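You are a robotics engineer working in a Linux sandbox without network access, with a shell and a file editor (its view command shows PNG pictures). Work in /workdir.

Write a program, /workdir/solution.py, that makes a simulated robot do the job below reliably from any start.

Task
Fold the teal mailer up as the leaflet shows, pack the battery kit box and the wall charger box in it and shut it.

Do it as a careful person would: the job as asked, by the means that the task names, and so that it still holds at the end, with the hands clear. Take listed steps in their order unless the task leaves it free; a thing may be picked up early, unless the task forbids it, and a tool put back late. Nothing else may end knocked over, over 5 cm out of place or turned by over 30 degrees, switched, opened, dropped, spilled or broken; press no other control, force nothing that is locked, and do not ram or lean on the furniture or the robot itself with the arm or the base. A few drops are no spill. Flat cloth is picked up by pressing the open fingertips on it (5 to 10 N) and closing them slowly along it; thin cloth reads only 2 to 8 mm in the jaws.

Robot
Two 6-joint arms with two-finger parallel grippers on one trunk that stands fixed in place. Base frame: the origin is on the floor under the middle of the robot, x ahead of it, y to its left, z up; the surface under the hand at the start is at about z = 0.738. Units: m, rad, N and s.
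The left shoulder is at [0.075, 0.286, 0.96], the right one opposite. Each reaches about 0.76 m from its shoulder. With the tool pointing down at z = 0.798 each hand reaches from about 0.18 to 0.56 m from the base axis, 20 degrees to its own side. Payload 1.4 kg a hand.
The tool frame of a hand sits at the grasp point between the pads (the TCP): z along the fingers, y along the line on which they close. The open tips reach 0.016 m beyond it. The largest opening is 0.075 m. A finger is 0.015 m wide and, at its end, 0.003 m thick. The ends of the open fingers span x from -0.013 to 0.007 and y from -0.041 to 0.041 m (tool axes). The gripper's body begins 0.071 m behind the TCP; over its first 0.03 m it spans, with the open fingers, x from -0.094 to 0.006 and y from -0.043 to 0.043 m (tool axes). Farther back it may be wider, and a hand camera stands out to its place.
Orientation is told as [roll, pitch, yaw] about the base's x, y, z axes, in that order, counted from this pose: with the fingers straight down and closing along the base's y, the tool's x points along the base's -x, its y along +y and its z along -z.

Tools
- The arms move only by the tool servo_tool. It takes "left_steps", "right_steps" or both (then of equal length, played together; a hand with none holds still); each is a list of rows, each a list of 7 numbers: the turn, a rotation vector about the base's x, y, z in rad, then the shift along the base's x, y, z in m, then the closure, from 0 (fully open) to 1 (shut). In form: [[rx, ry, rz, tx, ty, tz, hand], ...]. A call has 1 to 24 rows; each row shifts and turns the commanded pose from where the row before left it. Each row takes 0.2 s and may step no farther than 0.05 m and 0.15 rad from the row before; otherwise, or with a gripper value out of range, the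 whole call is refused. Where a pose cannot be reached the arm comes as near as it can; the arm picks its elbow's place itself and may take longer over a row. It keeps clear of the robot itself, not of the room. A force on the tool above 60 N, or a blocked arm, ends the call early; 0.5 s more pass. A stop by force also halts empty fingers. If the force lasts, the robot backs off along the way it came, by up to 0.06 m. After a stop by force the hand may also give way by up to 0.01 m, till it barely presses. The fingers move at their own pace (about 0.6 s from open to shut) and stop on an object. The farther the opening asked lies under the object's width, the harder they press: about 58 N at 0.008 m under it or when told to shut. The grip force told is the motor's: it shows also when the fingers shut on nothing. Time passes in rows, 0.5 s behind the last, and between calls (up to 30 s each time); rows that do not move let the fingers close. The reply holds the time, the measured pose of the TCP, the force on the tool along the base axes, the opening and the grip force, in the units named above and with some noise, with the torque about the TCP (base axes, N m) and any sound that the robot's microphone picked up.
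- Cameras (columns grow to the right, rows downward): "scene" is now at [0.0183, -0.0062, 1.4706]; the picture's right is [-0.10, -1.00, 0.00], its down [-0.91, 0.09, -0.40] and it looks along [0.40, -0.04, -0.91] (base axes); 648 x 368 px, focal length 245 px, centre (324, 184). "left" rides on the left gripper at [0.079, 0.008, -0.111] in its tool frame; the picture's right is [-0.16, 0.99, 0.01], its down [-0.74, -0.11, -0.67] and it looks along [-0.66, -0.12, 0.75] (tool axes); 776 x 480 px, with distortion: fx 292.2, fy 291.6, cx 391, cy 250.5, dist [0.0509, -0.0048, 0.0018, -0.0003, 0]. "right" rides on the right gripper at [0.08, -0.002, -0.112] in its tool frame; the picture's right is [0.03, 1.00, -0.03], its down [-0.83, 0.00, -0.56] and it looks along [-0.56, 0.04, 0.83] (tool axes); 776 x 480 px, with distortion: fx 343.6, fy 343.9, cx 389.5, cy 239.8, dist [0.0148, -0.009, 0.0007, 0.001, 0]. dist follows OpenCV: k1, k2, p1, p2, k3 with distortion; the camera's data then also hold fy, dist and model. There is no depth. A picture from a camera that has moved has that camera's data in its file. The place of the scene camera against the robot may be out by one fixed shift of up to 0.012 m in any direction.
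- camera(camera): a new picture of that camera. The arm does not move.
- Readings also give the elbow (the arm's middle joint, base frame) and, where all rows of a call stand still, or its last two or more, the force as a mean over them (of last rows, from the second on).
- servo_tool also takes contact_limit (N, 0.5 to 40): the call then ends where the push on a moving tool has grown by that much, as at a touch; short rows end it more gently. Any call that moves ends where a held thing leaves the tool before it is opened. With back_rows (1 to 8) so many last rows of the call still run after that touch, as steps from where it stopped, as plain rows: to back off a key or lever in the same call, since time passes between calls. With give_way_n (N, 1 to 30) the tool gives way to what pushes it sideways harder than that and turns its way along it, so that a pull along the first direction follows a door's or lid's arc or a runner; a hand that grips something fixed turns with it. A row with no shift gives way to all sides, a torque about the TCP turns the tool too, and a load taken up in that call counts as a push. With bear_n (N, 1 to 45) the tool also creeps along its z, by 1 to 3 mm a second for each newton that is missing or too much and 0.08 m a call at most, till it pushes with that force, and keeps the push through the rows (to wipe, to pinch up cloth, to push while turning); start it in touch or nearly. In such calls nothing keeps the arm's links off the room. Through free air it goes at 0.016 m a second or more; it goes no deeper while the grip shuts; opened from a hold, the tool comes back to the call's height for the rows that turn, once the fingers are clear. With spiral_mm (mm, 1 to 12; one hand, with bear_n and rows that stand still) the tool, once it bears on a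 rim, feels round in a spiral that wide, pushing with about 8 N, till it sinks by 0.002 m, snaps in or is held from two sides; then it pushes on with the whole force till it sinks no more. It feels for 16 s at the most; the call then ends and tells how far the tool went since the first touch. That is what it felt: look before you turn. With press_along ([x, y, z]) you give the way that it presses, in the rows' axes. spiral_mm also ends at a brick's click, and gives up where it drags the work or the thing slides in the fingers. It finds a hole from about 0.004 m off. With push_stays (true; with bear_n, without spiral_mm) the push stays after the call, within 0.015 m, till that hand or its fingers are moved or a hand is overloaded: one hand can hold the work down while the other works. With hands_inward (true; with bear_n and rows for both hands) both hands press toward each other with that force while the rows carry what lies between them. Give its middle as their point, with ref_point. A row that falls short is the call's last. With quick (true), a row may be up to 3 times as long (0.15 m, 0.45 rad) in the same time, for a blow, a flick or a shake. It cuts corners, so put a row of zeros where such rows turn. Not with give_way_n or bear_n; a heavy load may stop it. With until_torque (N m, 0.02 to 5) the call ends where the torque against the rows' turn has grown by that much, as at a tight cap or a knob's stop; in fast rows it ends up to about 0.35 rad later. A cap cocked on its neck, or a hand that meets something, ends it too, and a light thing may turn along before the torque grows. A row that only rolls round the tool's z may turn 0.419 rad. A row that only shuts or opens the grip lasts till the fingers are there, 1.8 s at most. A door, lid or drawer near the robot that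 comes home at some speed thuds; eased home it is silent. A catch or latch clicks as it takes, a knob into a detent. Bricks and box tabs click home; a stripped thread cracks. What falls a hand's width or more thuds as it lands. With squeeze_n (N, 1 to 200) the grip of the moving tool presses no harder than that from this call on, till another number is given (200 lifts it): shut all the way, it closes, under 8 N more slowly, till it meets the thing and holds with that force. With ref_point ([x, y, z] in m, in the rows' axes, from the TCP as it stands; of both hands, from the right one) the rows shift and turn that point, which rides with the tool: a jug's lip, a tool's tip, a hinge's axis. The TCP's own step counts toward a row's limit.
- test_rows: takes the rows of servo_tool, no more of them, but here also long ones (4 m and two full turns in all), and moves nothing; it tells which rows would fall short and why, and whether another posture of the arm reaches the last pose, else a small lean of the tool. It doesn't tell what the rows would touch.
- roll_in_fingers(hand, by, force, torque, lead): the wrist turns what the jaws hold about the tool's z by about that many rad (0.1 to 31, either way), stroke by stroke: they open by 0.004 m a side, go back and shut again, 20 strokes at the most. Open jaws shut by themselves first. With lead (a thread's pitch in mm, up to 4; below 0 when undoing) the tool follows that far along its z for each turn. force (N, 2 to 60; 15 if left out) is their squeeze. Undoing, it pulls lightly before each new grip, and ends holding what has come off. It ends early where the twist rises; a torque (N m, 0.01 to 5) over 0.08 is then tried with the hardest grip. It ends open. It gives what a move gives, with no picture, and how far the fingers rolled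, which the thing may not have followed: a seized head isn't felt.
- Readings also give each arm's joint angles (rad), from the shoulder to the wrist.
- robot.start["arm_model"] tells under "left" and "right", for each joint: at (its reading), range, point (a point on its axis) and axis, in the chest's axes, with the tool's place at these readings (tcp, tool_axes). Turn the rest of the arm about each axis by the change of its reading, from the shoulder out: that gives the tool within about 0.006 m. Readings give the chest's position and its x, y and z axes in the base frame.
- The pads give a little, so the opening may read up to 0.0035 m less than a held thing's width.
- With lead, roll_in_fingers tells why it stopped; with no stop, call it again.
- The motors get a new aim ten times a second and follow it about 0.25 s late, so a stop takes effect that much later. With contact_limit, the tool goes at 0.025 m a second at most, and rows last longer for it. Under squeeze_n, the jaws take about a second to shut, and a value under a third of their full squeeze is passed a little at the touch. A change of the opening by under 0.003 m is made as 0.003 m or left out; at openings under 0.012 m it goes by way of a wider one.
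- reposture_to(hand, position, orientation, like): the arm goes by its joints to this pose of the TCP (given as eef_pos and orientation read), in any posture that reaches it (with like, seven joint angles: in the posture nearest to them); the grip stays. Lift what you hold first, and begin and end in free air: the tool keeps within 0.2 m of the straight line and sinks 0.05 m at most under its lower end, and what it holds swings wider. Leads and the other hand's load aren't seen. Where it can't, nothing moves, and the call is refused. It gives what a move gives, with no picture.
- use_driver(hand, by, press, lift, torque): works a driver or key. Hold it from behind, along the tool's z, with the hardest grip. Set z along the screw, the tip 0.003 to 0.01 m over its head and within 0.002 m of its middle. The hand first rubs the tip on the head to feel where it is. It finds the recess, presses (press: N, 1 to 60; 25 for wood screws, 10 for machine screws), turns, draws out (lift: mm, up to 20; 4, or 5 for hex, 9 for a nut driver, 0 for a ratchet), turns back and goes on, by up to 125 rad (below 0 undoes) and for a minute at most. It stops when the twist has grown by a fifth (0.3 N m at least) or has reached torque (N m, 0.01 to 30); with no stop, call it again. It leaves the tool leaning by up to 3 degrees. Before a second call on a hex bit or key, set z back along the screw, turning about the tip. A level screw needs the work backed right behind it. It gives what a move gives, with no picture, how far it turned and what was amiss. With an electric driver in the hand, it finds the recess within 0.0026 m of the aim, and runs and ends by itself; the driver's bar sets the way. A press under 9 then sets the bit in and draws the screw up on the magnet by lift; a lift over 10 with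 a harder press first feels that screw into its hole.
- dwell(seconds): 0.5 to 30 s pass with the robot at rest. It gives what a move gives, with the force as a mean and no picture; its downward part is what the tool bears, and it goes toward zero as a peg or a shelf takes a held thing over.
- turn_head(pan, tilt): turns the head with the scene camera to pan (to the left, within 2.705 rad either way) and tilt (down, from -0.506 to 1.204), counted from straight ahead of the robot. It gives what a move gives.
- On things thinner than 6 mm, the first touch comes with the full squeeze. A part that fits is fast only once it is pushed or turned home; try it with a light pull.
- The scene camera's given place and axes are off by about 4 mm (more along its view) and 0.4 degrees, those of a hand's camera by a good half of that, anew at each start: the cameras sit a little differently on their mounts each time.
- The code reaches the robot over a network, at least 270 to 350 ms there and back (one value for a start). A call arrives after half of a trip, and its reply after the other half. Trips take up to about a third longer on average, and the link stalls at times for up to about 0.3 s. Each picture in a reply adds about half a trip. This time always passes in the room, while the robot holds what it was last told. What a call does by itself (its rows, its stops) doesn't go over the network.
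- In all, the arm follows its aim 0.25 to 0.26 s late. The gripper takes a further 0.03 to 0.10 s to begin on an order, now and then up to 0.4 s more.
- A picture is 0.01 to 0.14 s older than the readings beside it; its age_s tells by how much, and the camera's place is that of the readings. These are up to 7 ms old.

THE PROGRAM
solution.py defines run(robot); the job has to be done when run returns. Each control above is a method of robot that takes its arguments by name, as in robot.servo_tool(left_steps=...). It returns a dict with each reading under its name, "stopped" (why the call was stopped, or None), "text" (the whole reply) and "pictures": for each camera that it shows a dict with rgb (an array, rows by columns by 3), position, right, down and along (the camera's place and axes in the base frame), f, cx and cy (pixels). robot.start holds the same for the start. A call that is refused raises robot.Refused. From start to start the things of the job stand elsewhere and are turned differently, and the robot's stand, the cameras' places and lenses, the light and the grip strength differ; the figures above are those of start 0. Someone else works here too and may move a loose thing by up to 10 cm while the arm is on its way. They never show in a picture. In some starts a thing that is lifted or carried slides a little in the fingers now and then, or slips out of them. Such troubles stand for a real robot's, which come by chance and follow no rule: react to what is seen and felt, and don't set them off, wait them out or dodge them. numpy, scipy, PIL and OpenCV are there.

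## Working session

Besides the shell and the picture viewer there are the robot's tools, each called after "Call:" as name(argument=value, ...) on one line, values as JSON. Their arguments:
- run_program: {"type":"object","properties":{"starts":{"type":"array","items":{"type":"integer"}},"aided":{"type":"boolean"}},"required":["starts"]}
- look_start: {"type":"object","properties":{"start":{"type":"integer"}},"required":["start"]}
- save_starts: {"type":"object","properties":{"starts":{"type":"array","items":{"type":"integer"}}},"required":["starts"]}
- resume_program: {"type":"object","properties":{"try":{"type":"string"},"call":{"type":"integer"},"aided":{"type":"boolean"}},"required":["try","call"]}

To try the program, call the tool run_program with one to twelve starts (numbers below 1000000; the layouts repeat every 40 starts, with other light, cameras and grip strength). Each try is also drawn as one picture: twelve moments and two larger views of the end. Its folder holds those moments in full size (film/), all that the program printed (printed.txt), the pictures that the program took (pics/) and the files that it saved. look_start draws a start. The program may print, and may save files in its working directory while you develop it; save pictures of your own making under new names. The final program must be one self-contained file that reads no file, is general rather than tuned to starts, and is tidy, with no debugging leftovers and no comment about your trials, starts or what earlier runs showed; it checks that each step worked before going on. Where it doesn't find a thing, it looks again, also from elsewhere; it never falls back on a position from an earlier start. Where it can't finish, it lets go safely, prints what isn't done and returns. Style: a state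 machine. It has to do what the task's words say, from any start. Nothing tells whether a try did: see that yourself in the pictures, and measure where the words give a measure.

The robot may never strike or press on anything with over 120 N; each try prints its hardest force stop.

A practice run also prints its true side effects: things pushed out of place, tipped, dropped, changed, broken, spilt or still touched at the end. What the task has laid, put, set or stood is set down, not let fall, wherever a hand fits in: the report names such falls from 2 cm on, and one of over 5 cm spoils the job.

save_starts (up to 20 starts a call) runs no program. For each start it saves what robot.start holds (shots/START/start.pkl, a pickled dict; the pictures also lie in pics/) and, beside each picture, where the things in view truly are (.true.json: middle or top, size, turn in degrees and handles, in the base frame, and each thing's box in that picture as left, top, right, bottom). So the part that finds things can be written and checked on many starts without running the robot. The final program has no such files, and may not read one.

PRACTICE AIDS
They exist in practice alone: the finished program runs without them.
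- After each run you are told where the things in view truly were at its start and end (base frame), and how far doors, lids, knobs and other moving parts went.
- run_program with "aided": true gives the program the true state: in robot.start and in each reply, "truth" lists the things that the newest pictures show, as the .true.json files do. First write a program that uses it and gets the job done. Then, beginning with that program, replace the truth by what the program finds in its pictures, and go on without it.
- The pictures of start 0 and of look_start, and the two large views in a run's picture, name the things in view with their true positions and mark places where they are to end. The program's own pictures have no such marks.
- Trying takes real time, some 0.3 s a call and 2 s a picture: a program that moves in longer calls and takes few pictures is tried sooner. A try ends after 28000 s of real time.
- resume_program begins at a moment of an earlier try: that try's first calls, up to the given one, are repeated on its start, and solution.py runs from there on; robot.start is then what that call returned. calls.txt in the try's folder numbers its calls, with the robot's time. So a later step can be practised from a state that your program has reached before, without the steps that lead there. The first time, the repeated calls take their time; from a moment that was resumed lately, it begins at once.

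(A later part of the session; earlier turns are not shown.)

```bash
cd /workdir && cat src/d_blank.py src/i_room.py src/f_vtable.py
```

```text
# ---------------------------------------------------------------- the mailer

HALF_CARD = 1.5 * MM


def mailer_panels():
    """Name: parent, a point of the crease, the way out from it and the outline, all on the flat blank in mm."""
    def strip(x0, x1, y):
        return [(x0, -y), (x1, -y), (x1, y), (x0, y)]

    flap = [(265.4, 91), (306, 91), (314, 89), (321, 84.5), (326, 78), (327, 70)]
    panels = {"base": (None, (0, 0), (1, 0), strip(-66.4, 66.4, 108.2)),
              "front": ("base", (-66.4, 0), (-1, 0), strip(-135.5, -66.4, 104.9)),
              "back": ("base", (66.4, 0), (1, 0), strip(66.4, 135.6, 104.9)),
              "lid": ("back", (135.6, 0), (1, 0), strip(135.6, 265.4, 96.9)),
              "flap": ("lid", (265.4, 0), (1, 0), flap + [(x, -y) for x, y in flap[::-1]])}
    ear = [(70, 104.9), (133.3, 104.9), (131, 141), (117.7, 166.4), (74, 166.4), (70.8, 163)]
    wing = [(138, 96.9), (140, 107), (145, 117), (152, 127), (163, 137), (176, 146.5), (192, 156), (238, 156),
            (257, 96.9)]
    for side, s in SIDE.items():
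        for name, parent, x, y, outline in (
                ("front ear", "front", -66.4, 104.9, [(-x, y) for x, y in ear]),
                ("back ear", "back", 66.4, 104.9, ear),
                ("wing", "lid", 135.6, 96.9, wing),
                ("outer", "base", 0, 108.2, [(-67.5, 108.2), (67.5, 108.2), (67.5, 177.3), (-67.5, 177.3)]),
                ("top", side + " outer", 0, 177.3, [(-63.5, 177.3), (63.5, 177.3), (63.2, 184.1), (-63.2, 184.1)]),
                ("inner", side + " top", 0, 184.1, [(-63.2, 184.1), (63.2, 184.1), (60.5, 250.3), (-60.5, 250.3)])):
            panels[f"{side} {name}"] = (parent, (x, s * y), (0, s), [(u, s * v) for u, v in outline])
    return panels


class Panel:
    def __init__(self, parent, crease, out, outline):
        self.parent = parent
        self.crease = np.r_[crease, 0] * MM
        self.out = np.r_[out, 0.0]
        self.axis = cross(self.out, EZ)
        corners = np.c_[outline, np.zeros(len(outline))] * MM
        if cross(corners, np.roll(corners, -1, 0))[:, 2].sum() < 0:
            corners = corners[::-1]
        self.corners = corners
        self.normals = cross(unit(np.roll(corners, -1, 0) - corners), EZ)
        self.sides = np.resize(np.c_[self.normals[:, :2], -(self.normals * corners).sum(1)], (12, 3))


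PANELS = {name: Panel(*data) for name, data in mailer_panels().items()}
NAMES = list(PANELS)
SIDES = np.array([panel.sides for panel in PANELS.values()])


class Mailer:
    """The pose of the mailer's base and the angle of each crease in degrees."""

    def __init__(self, place, angles=None):
        self.place = place
        self.angles = dict.fromkeys(NAMES[1:], 0.0) | (angles or {})
        self.frames = {"base": place}
        for name, angle in self.angles.items():
            panel = PANELS[name]
            turn = rotv(angle * DEG * panel.axis)
            self.frames[name] = self.frames[panel.parent] @ pose(panel.crease - turn @ panel.crease, turn)
        self.stack = np.array(list(self.frames.values()))
        self.heading = np.arctan2(-place[0, 1], place[1, 1])
        self.tilt = np.arccos(min(place[2, 2], 1)) / DEG
        self.level = rotv(self.heading * EZ)
        self.hinge = apply(place, PANELS["back"].crease)

    def bent(self, angles):
        return Mailer(self.place, self.angles | angles)

    def at(self, x, y, heading):
        return Mailer(flat_pose(x, y, self.place[2, 3], heading), self.angles)

    def rolled(self, side):
        """An outer wall stays upright only if the inner wall is rolled over it."""
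        return self.angles[side + " outer"] > 78

    def latched(self, side):
        return self.rolled(side) and self.angles[side + " top"] + self.angles[side + " inner"] > 160

    @property
    def closed(self):
        return self.angles["back"] + self.angles["lid"] > 176 and min(self.angles[name] for name in ("flap", "left wing", "right wing")) > 70

    def turned(self, angle):
        return Mailer(pose(self.place[:3, 3], rotv(angle * EZ) @ self.place[:3, :3]), self.angles)

    def lying(self, tilt=0.0):
        """The mailer turned about the back wall's crease until its base lies on the table, or is tipped by so much."""
        return Mailer(pose(self.hinge, self.level @ rotv(tilt * DEG * EY)) @ pose(-PANELS["back"].crease), self.angles)

    def tipped(self, angle):
        """The mailer with its back wall on the table and its base turned up."""
        return self.bent({"back": angle}).lying(angle)

    def point(self, name, x, y, z=0.0):
        """Where the point of a panel is now that lies at x, y, z (mm) on the flat blank."""
        return apply(self.frames[name], np.array([x, y, z]) * MM)

    def vector(self, name, x, y, z):
        return self.frames[name][:3, :3] @ [x, y, z]

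    def locate(self, points):
        """For each panel and point: how far it lies beyond the outline, and how high over the middle of the card."""
        local = (points - self.stack[:, None, :3, 3]) @ self.stack[:, :3, :3]
        beyond = (SIDES[..., :2] @ local[..., :2].transpose(0, 2, 1) + SIDES[..., 2:]).max(1)
        return np.maximum(beyond, 0), local[..., 2]

    def hits(self, eye, points):
        """For each panel and point: how far behind the point the ray from the eye meets the panel, if it does."""
        start, local = ((p - self.stack[:, None, :3, 3]) @ self.stack[:, :3, :3] for p in (eye, points))
        share = start[..., 2] / (start[..., 2] - local[..., 2] + 1e-12)
        met = start[..., :2] + share[..., None] * (local - start)[..., :2]
        inside = (SIDES[..., :2] @ met.transpose(0, 2, 1) + SIDES[..., 2:]).max(1) < 0
        return np.where(inside & (share > 0), (share - 1) * np.linalg.norm(points - eye, axis=1), np.inf)

    def pierced(self, starts, ends):
        """Does any of these straight lines pass through the card?"""
        (a, first), (b, second) = self.locate(starts), self.locate(ends)
        return bool(((a + b == 0) & (first * second < 0)).any())

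    def gaps(self, balls):
        beyond, height = self.locate(balls[:, :3])
        return np.hypot(beyond, np.maximum(np.abs(height) - HALF_CARD, 0)) - balls[:, 3]


CARTONS = {"battery kit box": (0.104, 0.052, 0.018), "wall charger box": (0.082, 0.046, 0.026)}


@dataclass
class Carton:
    """A box to be packed: the pose of the middle of its underside, with x along its length, and its size."""
    name: str
    place: np.ndarray
    size: np.ndarray

    @property
    def heading(self):
        return np.arctan2(self.place[1, 0], self.place[0, 0])

    def points(self, shares):
        return apply(self.place, np.multiply(shares, self.size))

    def facing(self, heading):
        """The same box with its x turned end for end if that is nearer to the heading."""
        return replace(self, place=self.place @ pose(rot=rotv(np.pi * (np.cos(self.heading - heading) < 0) * EZ)))

    def gap(self, balls):
        return block_gap(carry(inv(self.place), balls), self.size * [-0.5, -0.5, 0], self.size * [0.5, 0.5, 1])

    def balls(self):
        radius = self.size[2] / 2
        x, y = self.size[:2] / 2 - 0.7 * radius
        return carry(self.place, np.array([(u, v, radius, radius) for u in np.linspace(-x, x, 6) for v in (-y, 0, y)]))


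# ---------------------------------------------------------------- where things should lie

WORK_PLACE = np.array([0.425, 0.07, 0.0])
FLAT_PLACE = np.array([0.402, 0.11, 4 * DEG])
WORK_LEEWAY = np.array([0.012, 0.07, 5 * DEG])


def laid_out(points, spots):
    """The points, given in a thing's own frame, for each of its spots (x, y, heading)."""
    x, y, heading = np.asarray(spots).T[..., None]
    u, v, z = np.asarray(points).T
    return np.stack(np.broadcast_arrays(x + u * np.cos(heading) - v * np.sin(heading),
                                        y + u * np.sin(heading) + v * np.cos(heading), z), -1)


def spot_of(thing):
    return np.r_[thing.place[:2, 3], thing.heading]


def all_spots(xs, ys, headings):
    return np.stack(np.meshgrid(xs, ys, np.multiply(headings, DEG)), -1).reshape(-1, 3)


def outline_points(m):
    panel, point = (column[(EDGES[3] > 0) & EDGES[4]][::3] for column in EDGES[:2])
    return np.einsum("nij,nj->ni", m.stack[panel, :3, :3], point) + m.stack[panel, :3, 3]


def awkwardness(m, table, spots):
    """How badly the mailer would lie at each spot for the next folds."""
    def lack(points, wanted):
        return np.maximum(wanted - table.gaps(laid_out(points, spots)).min(1), 0)

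    x, y, heading = np.asarray(spots).T
    flat = m.angles["back"] < 16 or m.angles["front"] < 25
    cost = (((spots - (FLAT_PLACE if flat else WORK_PLACE)) / WORK_LEEWAY) ** 2).sum(1)
    if flat:
        # Where the leaflet leaves no room, the flat blank may lie nearer if it is turned away from the robot's deck.
        nearest = np.interp(heading * np.sign(y) / DEG, [-45, -25, 10, 20, 30, 45, 50, 65],
                            [0.5, 0.395, 0.395, 0.385, 0.36, 0.32, 0.32, 0.4])
        cost = np.sqrt(cost) + (np.maximum(nearest - x, 0) / 0.005) ** 2 + (np.maximum(np.abs(y) - 0.22, 0) / 0.02) ** 2
    else:
        beside = [(u, side * v, table.z + z) for side in (1, -1) for u in (-0.02, 0.05) for v, z in ((0.28, 0), (0.33, 0.005))]
        cost += np.minimum(lack(beside, 0) / 0.005, 2) ** 2
    corners = laid_out([(u, v, 0) for u, v in ((-0.05, 0.1), (-0.05, -0.1), (0, 0.15), (0, -0.15))], spots)
    overhang = np.maximum(-sample(table.rim, on_grid(corners)).min(1), 0)
    across = laid_out([(0, v, 0) for v in np.arange(-0.25, 0.25, 0.01)], spots)
    uneven = sample(table.plain, on_grid(across)).min(1) < 0.005
    return cost + (lack(outline_points(m.at(0, 0, 0)), table.margin) / 0.004) ** 2 + (overhang / 0.005) ** 2 + uneven


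def best_spot(m, table):
    spots = all_spots(np.arange(0.305, 0.45, 0.01), np.arange(-0.2, 0.3, 0.015), range(-48, 49, 4))
    return spots[awkwardness(m, table, spots).argmin()]


def sliding_way(m, table, goal):
    """Poses of the mailer from here to the goal, drawn back towards the robot where it would meet something."""
    start, points = spot_of(m), outline_points(m.at(0, 0, 0))
    way = [m]
    for spot in np.linspace(start, goal, 3 + int(np.linalg.norm((goal - start) * [1, 1, 0.25]) / 0.05))[1:-1]:
        nearer = spot - np.outer(np.arange(0, 0.06, 0.005), EX)
        room = np.minimum(table.gaps(laid_out(points, nearer)).min(1), table.margin)
        way.append(m.at(*nearer[(room + 0.2 * nearer[:, 0]).argmax()]))
    return way + [m.at(*goal)]


def working_zone(m, table):
    """For each cell, how far it lies outside the room that the mailer and the hands will need."""
    way = sliding_way(m, table, best_spot(m, table))
    raised = way[-1].bent({wall: max(m.angles[wall], 42) for wall in ("front", "back")})
    way += sliding_way(raised, table, best_spot(raised, table))
    beside = [way[-1].point("base", x, side * y) for x, y in ((-170, 200), (-70, 390), (100, 390), (300, 260)) for side in (1, -1)]
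    return distance_to(np.any([hull(beside)] + [hull(outline_points(now)) for now in way], 0)) - 0.01


def footprint(carton, margin=0.0):
    return [(x * carton.size[0], y * (carton.size[1] + 2 * margin), 0) for x in (-0.5, 0, 0.5) for y in (-0.5, 0, 0.5)]


def taken(mailer, cartons):
    """For each cell, how far it lies from the mailer and the boxes."""
    return distance_to(np.any([hull(apply(mailer.frames[name], PANELS[name].corners)) for name in NAMES]
                              + [hull(apply(carton.place, footprint(carton))) for carton in cartons], 0))


def crowding(carton, spots, distance, margin=0.0):
    """How far a box at each spot would reach into what a map of distances stands for."""
    return np.maximum(-sample(distance, on_grid(laid_out(footprint(carton, margin), spots))).min(1), 0)


def stretch(hand, spots):
    """How far a box at each spot lies beyond where the hand grips it with ease."""
    x, y = (spots[:, :2] - SHOULDER[hand]).T
    return np.hypot(x, y) - 0.46 - 0.1 * np.cos(spots[:, 2] - np.arctan2(y, x)) ** 2


def parking_spots(carton, hand, table, zone, others):
    """Places for a box outside the working zone, the best first."""
    spots = all_spots(np.arange(0.22, 0.62, 0.02), SIDE[hand] * np.arange(-0.1, 0.7, 0.02), range(-90, 91, 30))
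    x, y = (spots[:, :2] - SHOULDER[hand]).T
    cost = (crowding(carton, spots, zone) / 0.01 + crowding(carton, spots, np.minimum(table.plain - 0.003, others - 0.02), 0.015) / 0.002
            + np.maximum(stretch(hand, spots), 0) / 0.01 + np.abs(np.hypot(x, y) - 0.36) / 0.1
            + np.linalg.norm(spots[:, :2] - WORK_PLACE[:2], axis=1) / 0.15)
    chosen = []
    for _ in range(25):
        chosen.append(spots[cost.argmin()])
        cost[np.abs((spots - chosen[-1]) * [1, 1, 0.1]).max(1) < 0.045] = np.inf
    return [flat_pose(x, y, table.z, heading) for x, y, heading in chosen]


def nearer_spot(carton, hand, table, others):
    """A place that a box can slide to in a straight line, and where it can be gripped."""
    moves = all_spots(np.arange(-0.24, 0.05, 0.015), np.arange(-0.21, 0.22, 0.015), range(-60, 61, 15))
    length, start, room = np.hypot(*moves.T[:2]), spot_of(carton), np.minimum(table.plain, others - 0.008)
    cost = (np.maximum(stretch(hand, start + moves), 0) / 0.01 + length / 0.1 + np.abs(moves[:, 2]) * 0.15 / (length + 0.01)
            + sum(crowding(carton, start + u * moves, room) for u in (0.2, 0.4, 0.6, 0.8, 1)) / 0.008 + 10 * (length < 0.04))
    x, y, heading = start + moves[cost.argmin()]
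    return flat_pose(x, y, table.z, heading)


# ---------------------------------------------------------------- the table

def on_grid(points):
    return (np.asarray(points)[..., :2] - GRID[0, 0])[..., ::-1] / CELL


def distance_to(mask):
    """For each cell of the grid, how far outside the mask it lies in m; below nought inside."""
    outside, inside = (cv2.distanceTransform(part.astype(np.uint8), cv2.DIST_L2, 5) for part in (~mask, mask))
    return np.clip(outside - inside, -200, 200) * CELL


def hull(corners):
    mask = np.zeros(GRID.shape[:2], np.uint8)
    return cv2.fillConvexPoly(mask, cv2.convexHull(np.round(on_grid(corners)).astype(np.int32)), 1) > 0


class Table:
    """What the head's camera shows round the flat blank, as distances: to the table's rim, the leaflet, other things."""

    def __init__(self, view, mailer, cartons):
        self.margin = 0.012
        self.z = z = mailer.place[2, 3] - HALF_CARD
        shades = np.log(cv2.GaussianBlur(view.image, (0, 0), 0.6) + 15)
        slope = np.hypot(cv2.Sobel(shades, -1, 1, 0), cv2.Sobel(shades, -1, 0, 1)).max(2) / 8
        smooth = distance_to(view.from_above(cv2.medianBlur(slope, 3) < 0.02, z) > 0.5) < -0.007
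        light, teal = view.from_above(view.light, z), view.from_above(view.teal, z)
        warmth = view.from_above(shades[..., 0] - shades[..., 2], z)
        blank = distance_to(np.any([hull(apply(mailer.frames[name], PANELS[name].corners)) for name in NAMES], 0))
        known = np.min([blank] + [distance_to(hull(view.on_level(view.project(carton.points(FLANKS)), z))) - 0.01
                                  for carton in cartons], 0)
        beside = smooth & (blank > 0) & (blank < 0.07)
        labels = cv2.connectedComponents((smooth & (known > 0)).astype(np.uint8))[1]
        patches = [labels == k for k in np.unique(labels[(distance_to(labels == 0) > 0.018) & (GRID[..., 0] > 0.19)])]
        patches = [patch for patch in patches if patch.sum() > 100 and np.median(light[patch]) > 0.8 * np.median(light[beside])
                   and abs(np.median(warmth[patch]) - np.median(warmth[beside])) < 0.15]
        own = np.vstack([GRID[patch] for patch in patches if (patch & beside).any()]
                        + [thing.place[:2, 3] for thing in (mailer, *cartons)])
        tops = [hull(cv2.boxPoints(cv2.minAreaRect(own.astype(np.float32))))] + [hull(GRID[patch]) for patch in patches]
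        self.rim = -distance_to(np.maximum.accumulate(distance_to(distance_to(np.any(tops, 0)) < 0.035) < -0.02, 0))
        bare = distance_to(np.any(patches + [known < 0.012], 0))
        things = distance_to(distance_to((bare > 0.015) & (self.rim > 0)) < -0.013) - 0.013
        pictured = distance_to((teal > 0.2) & (blank > 0.02) & (blank < 0.25) & (self.rim > 0.3)) < -0.012
        board = (bare > 0.017) & (distance_to(pictured) < 0.13)
        self.leaflet = distance_to(hull(GRID[board]) if board.any() else board)
        self.things = distance_to((things < 0) & (self.leaflet > 0.02))
        self.plain = np.min([distance_to(bare > 0.012), self.rim, self.leaflet], 0)

    def gaps(self, points):
        """How far points lie from the low things and from the leaflet, which leans back."""
        height = points[..., 2] - self.z
        low = sample(self.things, on_grid(points))
        leaflet = sample(self.leaflet, on_grid(points[..., :2] - 0.35 * height[..., None] * unit(points[..., :2])))
        return np.minimum(*(np.where(height < top, aside, np.maximum(aside, height - top))
                            for aside, top in ((low, 0.02), (leaflet, 0.28))))

    def gap(self, balls):
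        return (self.gaps(balls[None])[0] - balls[:, 3]).min()
```

```bash
cd /workdir && cat src/a_math.py src/b_arm.py src/z_dev.py; cat lib.py lg.sh mk.sh
```

```text
import heapq
import re
from collections import Counter
from contextlib import suppress
from dataclasses import dataclass, replace
from functools import partial
from itertools import product

import cv2
import numpy as np
from scipy.linalg import block_diag
from scipy.optimize import least_squares
from scipy.spatial.distance import cdist
from scipy.spatial.transform import Rotation

HANDS = ("left", "right")
SIDE = {"left": 1, "right": -1}
OTHER = {"left": "right", "right": "left"}
MM = 1e-3
DEG = np.pi / 180
EX, EY, EZ = np.eye(3)


# ---------------------------------------------------------------- geometry

def unit(v):
    v = np.asarray(v, float)
    return v / (np.linalg.norm(v, axis=-1, keepdims=True) + 1e-12)


def cross(a, b):
    a, b = np.asarray(a), np.asarray(b)
    return a[..., [1, 2, 0]] * b[..., [2, 0, 1]] - a[..., [2, 0, 1]] * b[..., [1, 2, 0]]


def dot(a, b):
    return (a * b).sum(-1)


def rotv(v):
    v = np.asarray(v, float)
    angle = np.sqrt(v @ v)
    if angle < 1e-12:
        return np.eye(3)
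    x, y, z = v / angle
    k = np.array([[0, -z, y], [z, 0, -x], [-y, x, 0]])
    return np.eye(3) + np.sin(angle) * k + (1 - np.cos(angle)) * (k @ k)


def logr(rot):
    axis = np.array([rot[2, 1] - rot[1, 2], rot[0, 2] - rot[2, 0], rot[1, 0] - rot[0, 1]]) / 2
    sine, cosine = np.sqrt(axis @ axis), (rot.trace() - 1) / 2
    if cosine < -0.9:
        return Rotation.from_matrix(rot).as_rotvec()
    return axis * (np.arctan2(sine, cosine) / sine if sine > 1e-9 else 1.0)


def turn_about(axis, a, b):
    """The angle about the axis that leads from direction a to direction b."""
    return np.arctan2(cross(a, b) @ axis, a @ b - (a @ axis) * (b @ axis))


def pose(p=(0, 0, 0), rot=None):
    t = np.eye(4)
    t[:3, 3] = p
    if rot is not None:
        t[:3, :3] = rot
    return t


def flat_pose(x, y, z, heading):
    return pose((x, y, z), rotv(heading * EZ))


def inv(t):
    return pose(-t[:3, :3].T @ t[:3, 3], t[:3, :3].T)


def apply(t, points):
    return np.asarray(points, float) @ t[:3, :3].T + t[:3, 3]


def gap(a, b):
    """Shift and turn that lead from pose a to pose b."""
    return b[:3, 3] - a[:3, 3], logr(b[:3, :3] @ a[:3, :3].T)


def blend(a, b, u):
    shift, turn = gap(a, b)
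    return pose(a[:3, 3] + u * shift, rotv(u * turn) @ a[:3, :3])


def wrap(angle, period=2 * np.pi):
    return (angle + period / 2) % period - period / 2


# ---------------------------------------------------------------- arms

JOINTS = [0, 1, 3, 4, 5, 6]
TOOL_DOWN = np.diag([-1.0, 1.0, -1.0])
TIP = pose([0, 0, 0.016])
WIDE = 75.0
EASY = np.array([0.16, 0.16, 0.43, 0.16, 0.3, 0.16])
STIFFNESS = np.array([80.0, 80, 80, 10, 10, 10])

# An arm's errors: joint zeros, base pose, sag under load, link lengths, play, camera mount.
ZERO, BASE, SAG, LENGTH, PLAY, MOUNT = (slice(0, 6), slice(6, 12), slice(12, 18), slice(18, 21),
                                        slice(21, 27), slice(27, 33))
ERROR_MEAN = np.r_[np.zeros(12), 0, 0.001, 0.0005, 0.007, 0.007, 0.005, np.zeros(3), np.full(6, -0.0015),
                   np.zeros(6)]
ERROR_SPREAD = np.r_[0.02, 0.02, 0.02, 0.05, 0.04, 0.04, np.full(3, 0.012), np.full(3, 0.015),
                     1e-6, 0.001, 0.002, 0.005, 0.005, 0.005, np.full(3, 0.005), np.full(6, 0.0012),
                     0.002, 0.002, 0.003, np.full(3, 0.004)]


def finger_balls():
    """Balls (x, y, z, radius) that fill one shut finger, in the fingertip's frame."""
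    balls = []
    for depth in (1, 4, 7, 11, 16, 22, 29, 37, 46, 56, 67, 78):
        thick = np.interp(depth, [0, 20, 50, 70], [2, 7.5, 21, 29])
        back = np.interp(depth, [0, 51, 62, 70], [-7, -50, -68, -92])
        radius = min(thick / 2, 6)
        for x in np.linspace(6 - radius, back + radius, 3 + depth // 12):
            balls += [(x, y, -depth, radius) for y in {radius, thick - radius}]
    return np.array(balls) * MM


FINGER = finger_balls()
PALM = np.array([(x, y, -97, 11) for x in np.linspace(-83, -5, 5) for y in np.linspace(-37, 37, 5)]
                + [(-44, 0, z, 30) for z in range(-125, -190, -15)] + [(-80, 0, -114, 17)]) * MM
DECK = np.array([[-0.2, -0.45, 0.795], [0.15, 0.45, 0.855]])
SHOULDER = {hand: np.array([0.06, 0.3 * side]) for hand, side in SIDE.items()}
POSTS = np.array([(*spot, z, 0.06) for spot in SHOULDER.values() for z in (0.87, 0.92, 0.97)]
                 + [(0, 0, z, 0.05) for z in np.arange(0.9, 1.5, 0.05)])


def fingers(opening):
    finger = FINGER + [0, opening / 2 * MM, 0, 0]
    return np.vstack([finger, finger * [1, -1, 1, 1]])


def carry(t, balls):
    return np.c_[apply(t, balls[:, :3]), balls[:, 3]]


def ball_gap(a, b):
    return (cdist(a[:, :3], b[:, :3]) - a[:, 3:] - b[:, 3]).min()


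def block_gap(balls, low, high):
    outside = np.maximum(low - balls[:, :3], balls[:, :3] - high)
    return (np.linalg.norm(np.maximum(outside, 0), axis=1) + np.minimum(outside.max(1), 0) - balls[:, 3]).min()


def deck_gap(balls):
    """How far an arm is from the robot's trunk, from the wrist on."""
    return min(block_gap(balls[:-14], *DECK), ball_gap(balls[:-14:2], POSTS))


def read_pose(reply, hand):
    turn = Rotation.from_euler("xyz", reply[hand + "_orientation"]).as_matrix()
    return pose(reply[hand + "_eef_pos"], turn @ TOOL_DOWN)


class Arm:
    """Kinematics of one arm, what is known of its errors, and how its soft joints trail their aim."""

    def __init__(self, start, hand):
        model = start["arm_model"][hand]
        self.hand = hand
        chest = np.round(start["chest position"], 3)
        self.q0 = np.array(model["at"])[JOINTS]
        self.points = np.array(model["point"])[JOINTS] + chest
        self.axes = unit(np.array(model["axis"])[JOINTS])
        self.low, self.high = np.array(model["range"])[JOINTS].T
        self.tcp0 = pose(model["tcp"] + chest, Rotation.from_matrix(np.array(model["tool_axes"]).T).as_matrix())
        self.mount = inv(read_pose(start, hand)) @ picture_pose(start["pictures"][hand])
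        self.errors = ERROR_MEAN.copy()
        self.sightings = []
        self.q = self.q0.copy()
        self.goal_q = self.q0.copy()
        self.aim_q = self.q0.copy()
        self.aim = self.tcp0.copy()
        self.aim_known = True
        self.way = np.zeros(6)
        self.trim = np.zeros(6)
        self.push = np.zeros(3)
        self.push_at = np.zeros(3)
        self.opening = WIDE
        self.cargo = None
        # The lag of each joint is linear in (1, load, way, way * |load|).
        self.lag = np.zeros((6, 4))
        self.lag[:, 2] = [0.006, 0.008, 0.008, 0.018, 0.014, 0.012]
        self.lag[1:3, 3] = 0.0013
        spread = [[0.004, 1e-6, 0.004, 1e-6]] + [[0.004, 0.001, 0.004, 0.0007]] * 2 + [[0.005, 0.01, 0.007, 0.01]] * 3
        self.lag_cov = np.array([np.diag(s) ** 2 for s in spread])
        self.take(start)
        aside = pose([0.27, SIDE[hand] * 0.5, 0.96], attitude(SIDE[hand] * 20, 10))
        self.rest = self.reach(aside)[0]

    def take(self, reply):
        rough = np.array(reply[self.hand + "_joint angles"])[JOINTS]
        tcp, jac = self.jacobian(rough)
        shift, turn = gap(tcp, read_pose(reply, self.hand))
        weight = np.r_[np.full(3, 1 / 0.0001), np.full(3, 1 / 0.0005)]
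        rows = np.vstack([jac * weight[:, None], np.eye(6) / 0.001])
        self.q = rough + np.linalg.lstsq(rows, np.r_[np.r_[shift, turn] * weight, np.zeros(6)], rcond=None)[0]
        self.force = np.array(reply.get(self.hand + "_mean force", reply[self.hand + "_force"]))
        self.width = reply[self.hand + "_width"]

    def chain(self, q):
        rot, shift = np.eye(3), np.zeros(3)
        points, axes = np.zeros((6, 3)), np.zeros((6, 3))
        for j in range(6):
            points[j], axes[j] = rot @ self.points[j] + shift, rot @ self.axes[j]
            rot = rot @ rotv(self.axes[j] * (q[j] - self.q0[j]))
            shift = points[j] - rot @ self.points[j]
        return pose(shift, rot) @ self.tcp0, points, axes

    def jacobian(self, q):
        tcp, points, axes = self.chain(q)
        return tcp, np.vstack([cross(axes, tcp[:3, 3] - points).T, axes.T])

    def load(self, q, push=(0, 0, 0)):
        """The torque at each joint of the arm's own weight and of a push with the fingertips."""
        tcp, p, axes = self.chain(q)
        mass = np.array([0, 1.5, 1.0, 0.45, 0.4, 0.75])
        centre = np.array([p[0], (p[1] + p[2]) / 2, (p[2] + p[3]) / 2, p[4], p[5], apply(tcp, [-0.035, 0, -0.09])])
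        moment = np.cumsum((mass[:, None] * centre)[::-1], 0)[::-1] - np.cumsum(mass[::-1])[::-1, None] * p
        weight = 9.81 * (moment[:, 0] * axes[:, 1] - moment[:, 1] * axes[:, 0])
        return weight - cross(axes, apply(tcp @ TIP, self.push_at) - p) @ push

    def true_tcp(self, q, way, errors=None, load=None):
        e = self.errors if errors is None else errors
        load = self.load(q, self.push) if load is None else load
        tcp, p, _ = self.chain(q + e[ZERO] + e[SAG] * load + e[PLAY] * way)
        tcp[:3, 3] += e[LENGTH] @ (p[[2, 3, 5]] - p[[1, 2, 3]]) - self.points[0]
        return pose(self.points[0] + e[BASE][:3], rotv(e[BASE][3:])) @ tcp

    def true_camera(self, q, way, errors=None, load=None):
        e = self.errors if errors is None else errors
        return self.true_tcp(q, way, e, load) @ self.mount @ pose(e[MOUNT][:3], rotv(e[MOUNT][3:]))

    @property
    def tip(self):
        return self.true_tcp(self.q, self.way) @ TIP

    @property
    def goal(self):
        return self.true_tcp(self.goal_q, self.way) @ TIP

    def hand_balls(self, opening):
        """Balls that fill the gripper and its camera, in the fingertips' frame."""
        case = self.mount[:3, 3] - TIP[:3, 3] - 0.011 * self.mount[:3, 2]
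        stalk = np.linspace([*case, 0.006], [-0.02, 0, case[2], 0.006], 9)
        return np.vstack([fingers(opening), PALM, stalk, [(*case, 0.017)]])

    def balls(self, q, opening, push=None, at=(0, 0, 0)):
        """Balls that fill the arm; with a push, where the robot takes its aim for that to lie."""
        tcp, p, axes = self.chain(q + (self.errors[ZERO] if push is None else self.lead(q, push, at)))
        wrist = unit(p[4] - p[5] + 0.0353 * tcp[:3, 2])
        links = [(*(p[4] + u * wrist), 0.032) for u in (0.012, 0.036)]
        links += [(*(p[3] + u * axes[3]), 0.034) for u in (-0.012, 0.012)] + [(*(p[3] + p[4]) / 2, 0.03)]
        along = unit(p[3] - p[2])
        elbow = p[2] + 0.022 * along + 0.042 * cross(along, axes[2])
        links = np.vstack([links, np.linspace([*elbow, 0.075], [*p[3], 0.025], 9)[:-1],
                           np.linspace([*p[1], 0.045], [*p[2], 0.045], 6)])
        true = self.true_tcp(q, self.way) if push is None else tcp
        return np.vstack([carry(true @ TIP, self.hand_balls(opening)), carry(true @ inv(tcp), links)])

    def solve(self, target, q, forward=None, margin=0.05):
        """Joint angles near q that bring the fingertips to the target, and by how much they miss it."""
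        forward = forward or (lambda q: self.true_tcp(q, self.way) @ TIP)
        last = np.inf
        for k in range(25):
            shift, turn = gap(forward(q), target)
            miss = np.r_[shift, 0.2 * turn]
            if miss @ miss < 1e-9 or (k > 5 and abs(miss @ miss - last) < 0.02 * last):
                break
            last = miss @ miss
            jac = self.jacobian(q)[1] * np.r_[1, 1, 1, 0.2, 0.2, 0.2][:, None]
            step = jac.T @ np.linalg.solve(jac @ jac.T + 2e-5 * np.eye(6), miss)
            q = np.clip(q + step * min(1, 0.4 / np.abs(step).max()), self.low + margin, self.high - margin)
        return q, np.sqrt(miss @ miss)

    def ideal_joints(self, target):
        """The joint angles of a faultless arm without stops for a pose of the fingertips, and how far it falls short."""
        q, p, axes = self.q0.copy(), self.points, self.axes
        centre = p[5] + axes[5] * ((p[4] - p[5]) @ axes[5])
        upper, fore, short = np.linalg.norm([p[2] - p[1], p[3] - p[2], centre - p[3]], axis=1)
        moved = target @ inv(self.tcp0 @ TIP)
        turns = [turn_about(axes[0], centre - p[0], apply(moved, centre) - p[0])]
        back = rotv(-turns[0] * axes[0])
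        wrist, rot = p[0] + back @ (apply(moved, centre) - p[0]), back @ moved[:3, :3]
        along = rot @ self.tcp0[:3, 2]
        span = wrist - short * unit(along - (along @ axes[1]) * axes[1]) - p[1]
        bend = np.arccos(np.clip((span @ span - upper ** 2 - fore ** 2) / (2 * upper * fore), -0.99, 0.99))
        elbow = bend - turn_about(axes[2], p[2] - p[1], p[3] - p[2])
        turns += [turn_about(axes[1], p[2] - p[1] + rotv(elbow * axes[2]) @ (p[3] - p[2]), span), elbow]
        done = rotv(turns[1] * axes[1]) @ rotv(elbow * axes[2])
        for j, was, wanted in ((3, cross(axes[1], self.tcp0[:3, 2]), cross(axes[1], along)), (4, self.tcp0[:3, 2], along),
                               (5, self.tcp0[:3, 0], rot @ self.tcp0[:3, 0])):
            turns.append(turn_about(axes[j], was, done.T @ wanted))
            done = done @ rotv(turns[j] * axes[j])
        middle = (self.low + self.high) / 2
        return middle + wrap(q + turns - middle), max(0, np.linalg.norm(span) - 0.995 * (upper + fore))

    def reach(self, target):
        """Joint angles for a true pose of the fingertips, and how far (about in m) it lies outside easy reach."""
        q = self.ideal_joints(target)[0]
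        error = inv(self.true_tcp(q - self.errors[ZERO], self.way) @ TIP) @ self.chain(q)[0] @ TIP
        q, short = self.ideal_joints(target @ error)
        q -= self.errors[ZERO]
        return q, short + 0.05 * (EASY - np.minimum(q - self.low, self.high - q)).max()

    def solve_read(self, target, q):
        return self.solve(target, q, lambda q: self.chain(q)[0], -0.05)[0]

    def lag_terms(self, q):
        load = self.load(q)
        return np.c_[np.ones(6), load, self.way, self.way * np.abs(load)]

    def lead(self, q, push, at=(0, 0, 0)):
        tcp, points, axes = self.chain(q)
        return cross(axes, apply(tcp @ TIP, at) - points) @ push / STIFFNESS

    def compliance(self):
        return np.array([self.jacobian(self.goal_q)[1][:3] @ self.lead(self.goal_q, axis) for axis in np.eye(3)]).T

    def row_to(self, q):
        """The aim and opening for a servo row; the aim leads the joints by their lag, so that they come to rest at q."""
        self.way = np.clip(self.way + (q - self.goal_q) / 0.003, -1, 1)
        self.goal_q = q
        lead = (self.lag_terms(q) * self.lag).sum(1) + self.trim + self.lead(q, self.push, self.push_at)
        self.aim_q = np.clip(q + lead, self.low + 0.01, self.high - 0.01)
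        return self.chain(self.aim_q)[0], self.opening

    def learn_lag(self):
        terms = self.lag_terms(self.q)
        for j in np.flatnonzero(np.abs(self.way) > 0.99):
            gain = self.lag_cov[j] @ terms[j]
            gain /= terms[j] @ gain + 0.004 ** 2
            self.lag[j] += gain * np.clip(self.aim_q[j] - self.q[j] - terms[j] @ self.lag[j], -0.03, 0.03)
            self.lag_cov[j] -= np.outer(gain, terms[j] @ self.lag_cov[j])
            self.lag_cov[j, 0, 0] += 0.0005 ** 2

    def calibrate(self, camera, cov):
        """Fit the arm's errors to the poses of its camera that this picture and the earlier ones gave."""
        whiten = np.linalg.inv(np.linalg.cholesky(cov + np.diag(np.repeat([0.0007, 0.0018], 3) ** 2)))
        self.sightings.append((self.q, self.way, self.load(self.q), camera, whiten))

        def misfit(errors):
            out = []
            for q, way, load, seen, whiten in self.sightings:
                d = inv(seen) @ self.true_camera(q, way, errors, load)
                out.append(whiten @ np.r_[d[:3, 3], logr(d[:3, :3])])
            return np.array(out)

        for k in range(5):
            now = misfit(self.errors)
            trust = np.repeat(1 / np.sqrt(1 + (now ** 2).mean(1) / (4 if k > 1 else 1e4)), 6)
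            slopes = [(misfit(self.errors + 1e-3 * step) - now).ravel() / 1e-3 for step in np.diag(ERROR_SPREAD)]
            rows = np.vstack([np.array(slopes).T * trust[:, None], np.eye(len(ERROR_MEAN))])
            wanted = np.r_[-now.ravel() * trust, (ERROR_MEAN - self.errors) / ERROR_SPREAD]
            self.errors = self.errors + ERROR_SPREAD * np.linalg.lstsq(rows, wanted, rcond=None)[0]
        return np.sqrt((misfit(self.errors) ** 2).mean(1))


import pickle, time, os, traceback, glob, hashlib
np.set_printoptions(precision=1, suppress=True, linewidth=200)
TRUE={n:'teal mailer '+{'front':'front wall','back':'back wall','flap':'tuck flap'}.get(n,n.replace('wing','lid wing').replace('outer','outer wall').replace('inner','inner wall').replace('top','wall top')) for n in PANELS if n!='base'}
SHORT={n:{'lid':'lid','flap':'flap'}.get(n,''.join(w[0] if w in HANDS else w[0].upper() for w in n.split())) for n in TRUE}
def log(*a,end='\n'):
    with open('log.txt','a') as f: f.write(' '.join(map(str,a))+end)
def key_of(r): return hashlib.md5(repr([r.get(k) for k in ('left_eef_pos','right_eef_pos','left_joint angles','right_joint angles','left_force')]).encode()).hexdigest()[:8]
class Spy:
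    def __init__(s, robot, n=0):
        s.r=robot; s.n=n; s.start=robot.start; s.Refused=robot.Refused; s.truth={}; s.note(robot.start); s.last=robot.start; s.t=0
    def note(s, r):
        for t in r.get('truth') or []: s.truth[t['name']]=t; t['n']=s.n
        s.t=r.get('time_s',0)
    def __getattr__(s, name):
        f=getattr(s.r,name)
        def g(**k):
            s.n+=1; r=f(**k); s.last=r
            if name=='camera': s.note(r)
            for l in r['text'].split('\n'):
                if not any(l.startswith(p) for p in ('left_','right_','time_s','chest','head pan','left joints','right joints','taken','stops so far')): log('   [%d] %s'%(s.n,l[:110]))
            return r
        return g
def plain(o):
    if isinstance(o,Spy): return None
    if isinstance(o,Counter): return o
    if isinstance(o,dict): return {k:plain(v) for k,v in o.items()}
    if isinstance(o,list): return [plain(v) for v in o]
    if isinstance(o,View): return ('__view__',o.name,dict(rgb=o.rgb,f=o.focal[0],fy=o.focal[1],cx=o.centre[0]+.5,cy=o.centre[1]+.5,dist=o.dist,position=o.pose[:3,3],right=o.pose[:3,0],down=o.pose[:3,1],along=o.pose[:3,2]),o.cov,np.packbits(o.free))
    if type(o).__name__ in ('Job','Rig','Arm','Planner','Mailer','Carton','Table'): return ('__obj__',type(o).__name__,plain(o.__dict__))
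    return o
def rich(o):
    if isinstance(o,Counter): return o
    if isinstance(o,dict): return {k:rich(v) for k,v in o.items()}
    if isinstance(o,list): return [rich(v) for v in o]
    if isinstance(o,tuple) and o and isinstance(o[0],str):
        if o[0]=='__obj__':
            c=globals()[o[1]]; x=c.__new__(c); x.__dict__.update(rich(o[2])); return Mailer(x.place,x.angles) if c is Mailer else x
        if o[0]=='__view__':
            v=View(o[1],o[2]); v.cov=o[3]; v.free=np.unpackbits(o[4])[:v.free.size].reshape(v.free.shape); return v
    return o
def load(path,robot=None):
    n,st=pickle.load(open(path,'rb')); job=rich(st)
    job.arms=job.planner.arms=job.rig.arms; job.things=job.planner.things
    job.rig.robot=Spy(robot,n) if robot else None
    job.__dict__.setdefault('clicked',set()); job.__dict__.setdefault('holder',None); job.__dict__.setdefault('filled',False)
    return job
def ck(run,n=None): return load(sorted(glob.glob('/workdir/runs/%s/ck_%s_*.pkl'%(run+'*'*(len(run)==3),'*' if n is None else '%04d'%n)))[-1])
def fm(v,k=1000,p=0): return ','.join('%.*f'%(p,x*k) for x in v)
def told(paths): return ' '.join("%s%s%s"%(p.hand[0], str(np.round(p.values).astype(int).tolist()).replace(' ',''), " ".join("%s%d@%d" % (n, l.max() / MM, l.argmax()) for n, l in zip("RMTDO", p.lacks.T) if l.max() > 0.003)) for p in paths)
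def hook(cls,name):
    def deco(f):
        old=getattr(cls,name); setattr(cls,name,lambda *a,**k:f(old,*a,**k))
    return deco
def instrument(job):
    S=job.rig.robot; G=globals(); G['print']=log; tr=track_mailer
    def track(views,states):
        t0=time.process_time(); seen=tr(views,states); before,expected=states[0],states[-1]; m=seen.mailer; T={n:S.truth[t]['now'] for n,t in TRUE.items() if t in S.truth and S.truth[t]['n']>S.n-3}
        pickle.dump(plain(dict(views=views,states=list(states),true=T)),open('sight_%04d.pkl'%S.n,'wb'))
        log(' %d saw %.2f'%(S.n,seen.share()),'@%s/%.1f'%(fm(m.place[:2,3]),m.heading/DEG) if np.linalg.norm((spot_of(m)-spot_of(before))*[1,1,.1])>.003 else '','tilt%.1f'%(np.arccos(m.place[2,2])/DEG) if m.place[2,2]<.9997 else '',
            *['%s=%.0f%s'%(SHORT[n],a,'(%.0f)'%T[n] if abs(T.get(n,a)-a)>3 else '') for n,a in m.angles.items() if abs(a-before.angles[n])>4 or abs(a-expected.angles[n])>8 or abs(T.get(n,a)-a)>6],'%.0fs'%(time.process_time()-t0))
        return seen
    G['track_mailer']=track
    @hook(Worker,'plan')
    def _(old,s,*c,**k):
        t=time.process_time(); name=next(iter(c[0].values())).func.__name__; lim=k.pop('limit',None); p=old(s,*c,limit=9,**k); l=s.planner.lacks_of(p); b=l[-len(p[0].stops):]
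        if name not in ('watch','look_at','shift_carton') or l.max()>0.004: log('%d PLAN'%S.n,name,told(p),'B%d@%d'%(b.max()/MM,b.argmax()) if b.max()>.003 else '','%.0fs'%(time.process_time()-t))
        if l.max()>(lim or old.__kwdefaults__['limit']): raise Trouble("there is no room for a motion")
        return p
    @hook(Rig,'move')
    def _(old,s,paths,**k):
        if STEP and WATCH[0]<=S.n<WATCH[1] and len(next(iter(paths.values())))>1:
            for i in range(len(next(iter(paths.values())))): s.move({h:p[i:i+1] for h,p in paths.items()},**k)
            return
        try: old(s,paths,**k)
        finally:
            B=inv(job.mailer.lying().place)
            with open('moves.txt','a') as f: f.write('%d'%S.n+''.join(' |%s %s e%s F%s p%s w%.1f q%.2f'%(h[0],fm((B@a.tip)[:3,3]),fm(B[:3,:3]@gap(a.goal,a.tip)[0],p=1),fm(B[:3,:3]@a.force,1),fm(B[:3,:3]@a.push,1),a.width*1000,a.q[2]) for h,a in s.arms.items() if h in paths or np.any(a.push))+'\n')
        if WATCH[0]<=S.n<WATCH[1]:
            for c in WATCH[2:]: s.look(c)
            log('   %d true'%S.n,*['%s=%.0f'%(SHORT[n],S.truth[t]['now']) for n,t in TRUE.items() if t in S.truth and S.truth[t]['n']>S.n-3 and abs(S.truth[t]['now']-job.mailer.angles[n])>3])
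    @hook(Worker,'spot_cartons')
    def _(old,s,*a):
        was=dict(s.things); r=old(s,*a)
        for c in s.cartons:
            if c.name not in was or np.linalg.norm(gap(c.place,was[c.name].place)[0])>0.006 or abs(np.sin(c.heading-was[c.name].heading))>0.1: log('  box',c.name[0],fm(c.place[:2,3]),'%.0f'%(c.heading/DEG),'was %s %.0f'%(fm(was[c.name].place[:2,3]),was[c.name].heading/DEG) if c.name in was else '')
        return r
    @hook(Arm,'calibrate')
    def _(old,s,*a): s.fit=old(s,*a)
    @hook(Worker,'calibrate')
    def _(old,s):
        old(s); log('cal',*[np.round(a.fit,1) for a in s.arms.values()])
WATCH=(0,0); UNTIL=lambda job:False; SETUP=lambda job:None
def run(robot):
    if robot.start.get('time_s',9)>1:
        f=glob.glob('/workdir/runs/%s/ck_%04d*.pkl'%FROM) or glob.glob('/workdir/runs/%s*/ck_%04d*.pkl'%FROM)
        job=load(f[-1],robot); log('resumed',f[-1])
    else: job=Job(Spy(robot))
    instrument(job); S=job.rig.robot; saved=S.n; SETUP(job); t0=time.time(); r0=job.tries['recovering']
    try:
        while job.state!='done' and not UNTIL(job) and job.tries['recovering']<r0+MOST:
            job.step()
            if S.n>saved:
                saved=S.n; pickle.dump((S.n,plain(job)),open('ck_%04d_.pkl'%S.n,'wb'))
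    except Exception: log(traceback.format_exc()[-900:])
    log('END',job.state,S.n,'real %.0f cpu %.0f'%(time.time()-t0,time.process_time()))
MOST=4; STEP=False
import glob
for _f in sorted(glob.glob('/workdir/src/[a-z]_*.py')): exec(compile(open(_f).read(),_f,'exec'))
from mont import mont
import json
def pic_of(f):
    p=json.load(open(f.replace('.png','.json'))); p['rgb']=cv2.imread(f)[...,::-1].copy(); return p
import sys
for d in "$@"; do for f in runs/$d*/log.txt; do echo "== $f"; sed 's/ [lr][TI]=[0-9()]*//g; s/  */ /g' $f | grep -v "true *$" | cut -c1-170; done; done
cat src/[a-y]_*.py src/z_dev.py $1 > solution.py; [ -n "$2" ] && echo "FROM=('$2',$3)" >> solution.py; python3 -m py_compile solution.py
```

```bash
cd /workdir && sh lg.sh 093_start1 093_start9 093_start23 | grep -v "^ *\[.*\] *$" | cut -c1-150 | head -120
```

```text
== runs/093_start1/log.txt
 box b 569,-122 -131 
 box w 427,-122 73 
cal [0.4 0.4 0.4 0.4 0.3 0.2 0.4 0.2] [0.9 0.4 0.8 1.8 0.4 1.1 0.6 0.3]
In state clear: something is in the way of the fingers
 72 saw 0.95 0s
 78 saw 0.92 0s
106 PLAN drag l[-1,135,68,15,-1] r[2,135,50,11,0] 1s
 122 saw 0.93 @370,113/27.9 1s
cal [0.4 0.4 0.4 0.3 0.6 0.3 0.4 0.3 0.4 0.4 0.4 0.3 0.4 0.6 0.3 0.4] [1.3 0.7 0.6 1.9 0.4 0.9 0.5 0.5 0.9 0.4 0.9 1.2 0.2 0.6 0.5 0.3]
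158 PLAN tip_base r[10,0] l[96,45,41,15] 2s
 179 saw 0.94 @370,109/29.8 1s
179 PLAN tip_base r[10,0] l[96,45,41,15] 3s
 200 saw 0.94 @376,104/33.5 1s
200 PLAN tip_base r[10,0] l[96,45,41,15] 2s
 218 saw 0.94 @375,100/34.8 1s
218 PLAN tip_base r[10,0] l[96,45,41,15] 3s
 [227] stopped in row 16 (right hand): the arm was blocked; the commanded pose is now the measured one
In state walls: stopped in row 16 (right hand): the arm was blocked; the commanded pose is now the measured one
 234 saw 0.92 @373,102/36.6 0s
 243 saw 0.92 0s
Not done: tip base did not work, so the mailer is not folded, packed and shut.
END done 247 real 403 cpu 47
== runs/093_start18/log.txt
 box w 391,-113 139 
cal [0.1 0.3 0.3 0.4 0.3 0.3 0.4 0.4] [0.7 0.6 1.3 1. 0.7 0.5 0.9 0.4]
 box b 288,-171 106 
90 PLAN drag l[39,132,13,-14,8] r[-16,132,63,2,18] 2s
 106 saw 0.79 @318,40/45.4 1s
 box w 271,-301 110 was 281,-298 121
cal [0.4 0.2 0.5 0.4 0.2 0.6 0.3 0.6 0.5 0.6 0.6 0.4 0.3 0.2 0.3 0.4] [1.1 0.5 0.6 2.4 1.1 0.5 0.5 0.5 0.9 0.6 0.8 0.9 1.1 0.5 0.5 0.6]
142 PLAN tip_base r[20,-4] l[97,45,41,15] 1s
 161 saw 0.80 1s
161 PLAN tip_base r[18,-2] l[96,45,41,15] 2s
 179 saw 0.80 1s
179 PLAN tip_base r[16,-2] l[97,45,41,15] 3s
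 197 saw 0.80 @322,36/47.9 tilt5.8 B=5 lFE=-13 1s
200 PLAN raise_front r[45,33,-32,-38] l[11,26,105,34,1] 3s
 218 saw 0.84 @353,32/54.2 tilt3.7 F=42 B=6 1s
218 PLAN drag l[26,140,129,14,27] r[0,135,40,15,0] 1s
 233 saw 0.77 @321,40/47.9 tilt6.8 1s
236 PLAN raise_front r[56,32,-36,-38] l[11,27,106,34,1] 1s
 256 saw 0.83 @353,43/59.2 tilt7.0 F=39 B=7 1s
256 PLAN drag l[12,125,104,-10,13] r[6,133,20,11,7] 4s
 271 saw 0.77 @324,54/49.0 tilt7.4 1s
271 PLAN drag l[23,125,108,-3,10] r[0,135,40,15,0] 1s
 286 saw 0.77 tilt7.4 1s
286 PLAN drag l[23,125,109,-3,10] r[0,135,40,15,0] 1s
 301 saw 0.76 tilt7.3 1s
304 PLAN raise_front r[62,26,-36,-36] l[11,27,108,34,1] 0s
 321 saw 0.83 @355,57/59.1 tilt7.0 F=41 B=7 1s
321 PLAN drag l[30,125,111,-6,17] r[9,133,4,17,2] 7s
 336 saw 0.74 @313,53/49.9 tilt6.3 lFE=59(-17) 1s
339 PLAN raise_front r[85,28,-39,-45]R3@17 l[9,11,107,29,-4] B7@7 12s
 358 saw 0.78 @343,56/61.1 tilt6.0 B=7 lFE=15(-16) 2s
358 PLAN drag l[40,156,67,-16,-1]D10@5 r[27,127,-4,22,-12] 6s
 373 saw 0.77 @315,54/49.3 tilt6.3 lFE=54(-17) 1s
373 PLAN drag l[-27,122,113,-2,4]D56@4 r[0,135,40,15,0] 3s
In state place: there is no room for a motion
 378 saw 0.77 tilt6.3 lFE=54(-17) 0s
 383 saw 0.76 tilt6.5 0s
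Not done: raising the front wall did not work, so the mailer is not folded, packed and shut.
END done 387 real 758 cpu 116
== runs/093_start9/log.txt
 box b 363,-184 -142 
 box w 615,-184 112 
cal [0.3 0.5 0.3 0.4 0.3 0.4 0.4 0.1] [0.1 0.2 0.2 0.3 0.3 0.4 0.4 0.2]
67 PLAN slide_carton r[-100,30] 0s
70 PLAN slide_carton r[-100,30] 0s
 box w 612,-180 111 was 510,-199 112
79 PLAN slide_carton r[-99,30] 0s
82 PLAN slide_carton r[-99,30] 0s
 box w 612,-180 112 was 507,-195 111
88 PLAN slide_carton r[-99,30] 0s
91 PLAN slide_carton r[-99,30] 0s
 box w 614,-184 111 was 507,-195 112
97 PLAN slide_carton r[-99,30] 0s
100 PLAN slide_carton r[-99,30] 0s
 box w 612,-180 112 was 509,-199 111
106 PLAN slide_carton r[-99,30] 0s
109 PLAN slide_carton r[-99,30] 0s
 box w 614,-184 111 was 507,-195 112
118 PLAN slide_carton r[-100,30] 0s
121 PLAN slide_carton r[-99,30] 0s
 box w 614,-184 112 was 509,-199 111
130 PLAN drag l[0,135,40,15,0] r[0,135,40,15,0] 0s
 145 saw 0.90 0s
145 PLAN drag l[0,135,40,15,0] r[0,135,40,15,0] 0s
 160 saw 0.90 0s
160 PLAN drag l[0,135,40,15,0] r[0,135,40,15,0] 0s
 175 saw 0.90 0s
175 PLAN drag l[0,135,40,15,0] r[0,135,40,15,0] 0s
 190 saw 0.90 1s
190 PLAN drag l[0,135,40,15,0] r[0,135,40,15,0] 0s
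 205 saw 0.90 1s
205 PLAN drag l[0,135,40,15,0] r[0,135,40,15,0] 0s
 220 saw 0.89 1s
220 PLAN drag l[0,135,40,15,0] r[0,135,40,15,0] 0s
 235 saw 0.90 1s
235 PLAN drag l[0,135,40,15,0] r[0,135,40,15,0] 0s
 250 saw 0.91 0s
250 PLAN tip_base l[-9,-24] r[97,47,42,17] 4s
 270 saw 0.91 tilt5.2 B=5 1s
273 PLAN raise_front l[25,-3,-21,-32]R7@17 r[26,67,137,47,-10] 13s
 291 saw 0.89 @455,148/-47.9 F=42 B=29 2s
291 PLAN raise_back r[204,131,9,25,57,182,119,16,6,76] l[4,1,61,26,-26] 9s
 305 saw 0.93 B=43 1s
305 PLAN crease_back r[190,129,20,2,72,152,88,33,-10,68,148,86,15,0,35] l[-15,192,55,23]R12@0 M4@1 B18@6 52s
In state walls: there is no room for a motion
 310 saw 0.93 0s
 315 saw 0.92 0s
315 PLAN crease_back r[192,130,30,-3,74,152,92,20,12,71,148,86,15,0,35] l[-15,190,55,24]R12@0 M4@1 B18@6 52s
In state walls: there is no room for a motion
 320 saw 0.93 0s
 325 saw 0.92 0s
325 PLAN crease_back r[190,128,15,0,72,152,89,33,-12,67,148,86,15,0,35] l[-15,191,55,23]R11@0 M4@1 B18@6 53s
In state walls: there is no room for a motion
 330 saw 0.93 0s
 335 saw 0.92 0s
END clear 335 real 757 cpu 234
```

```bash
cd /workdir && ls runs/093_start9 | head -30; ls shots | head -50 | tr '\n' ' '; ls tmp | tr '\n' ' '
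```

```text
calls.txt
ck_0039_.pkl
ck_0067_.pkl
ck_0079_.pkl
ck_0088_.pkl
ck_0097_.pkl
ck_0106_.pkl
ck_0118_.pkl
ck_0130_.pkl
ck_0145_.pkl
ck_0160_.pkl
ck_0175_.pkl
ck_0190_.pkl
ck_0205_.pkl
ck_0220_.pkl
ck_0235_.pkl
ck_0250_.pkl
ck_0270_.pkl
ck_0291_.pkl
ck_0305_.pkl
ck_0315_.pkl
ck_0325_.pkl
ck_0335_.pkl
film
film.png
log.txt
moves.txt
pics
printed.txt
sight_0145.pkl
0 1 10 11 12 13 14 15 16 17 18 19 2 20 21 22 23 24 25 26 27 28 29 3 30 31 32 33 34 35 36 37 38 39 4 5 6 7 8 9 a.log cal.pkl cd.py ck_a.pkl ck_b.pkl ck_c.pkl ck_d.pkl ck_ear.pkl ck_left.pkl ck_p.pkl ck_q.pkl ck_r.pkl ck_right.pkl ct.py e1.py f0.log f1.log fe.py feas.py feas0.pkl feas1.pkl fit.py fs.py m.png m2.png pl.py pl2.py rect.py t.py t1.py t2.py t3.py t4.py tm.py tr.py truth.pkl v.py 
```

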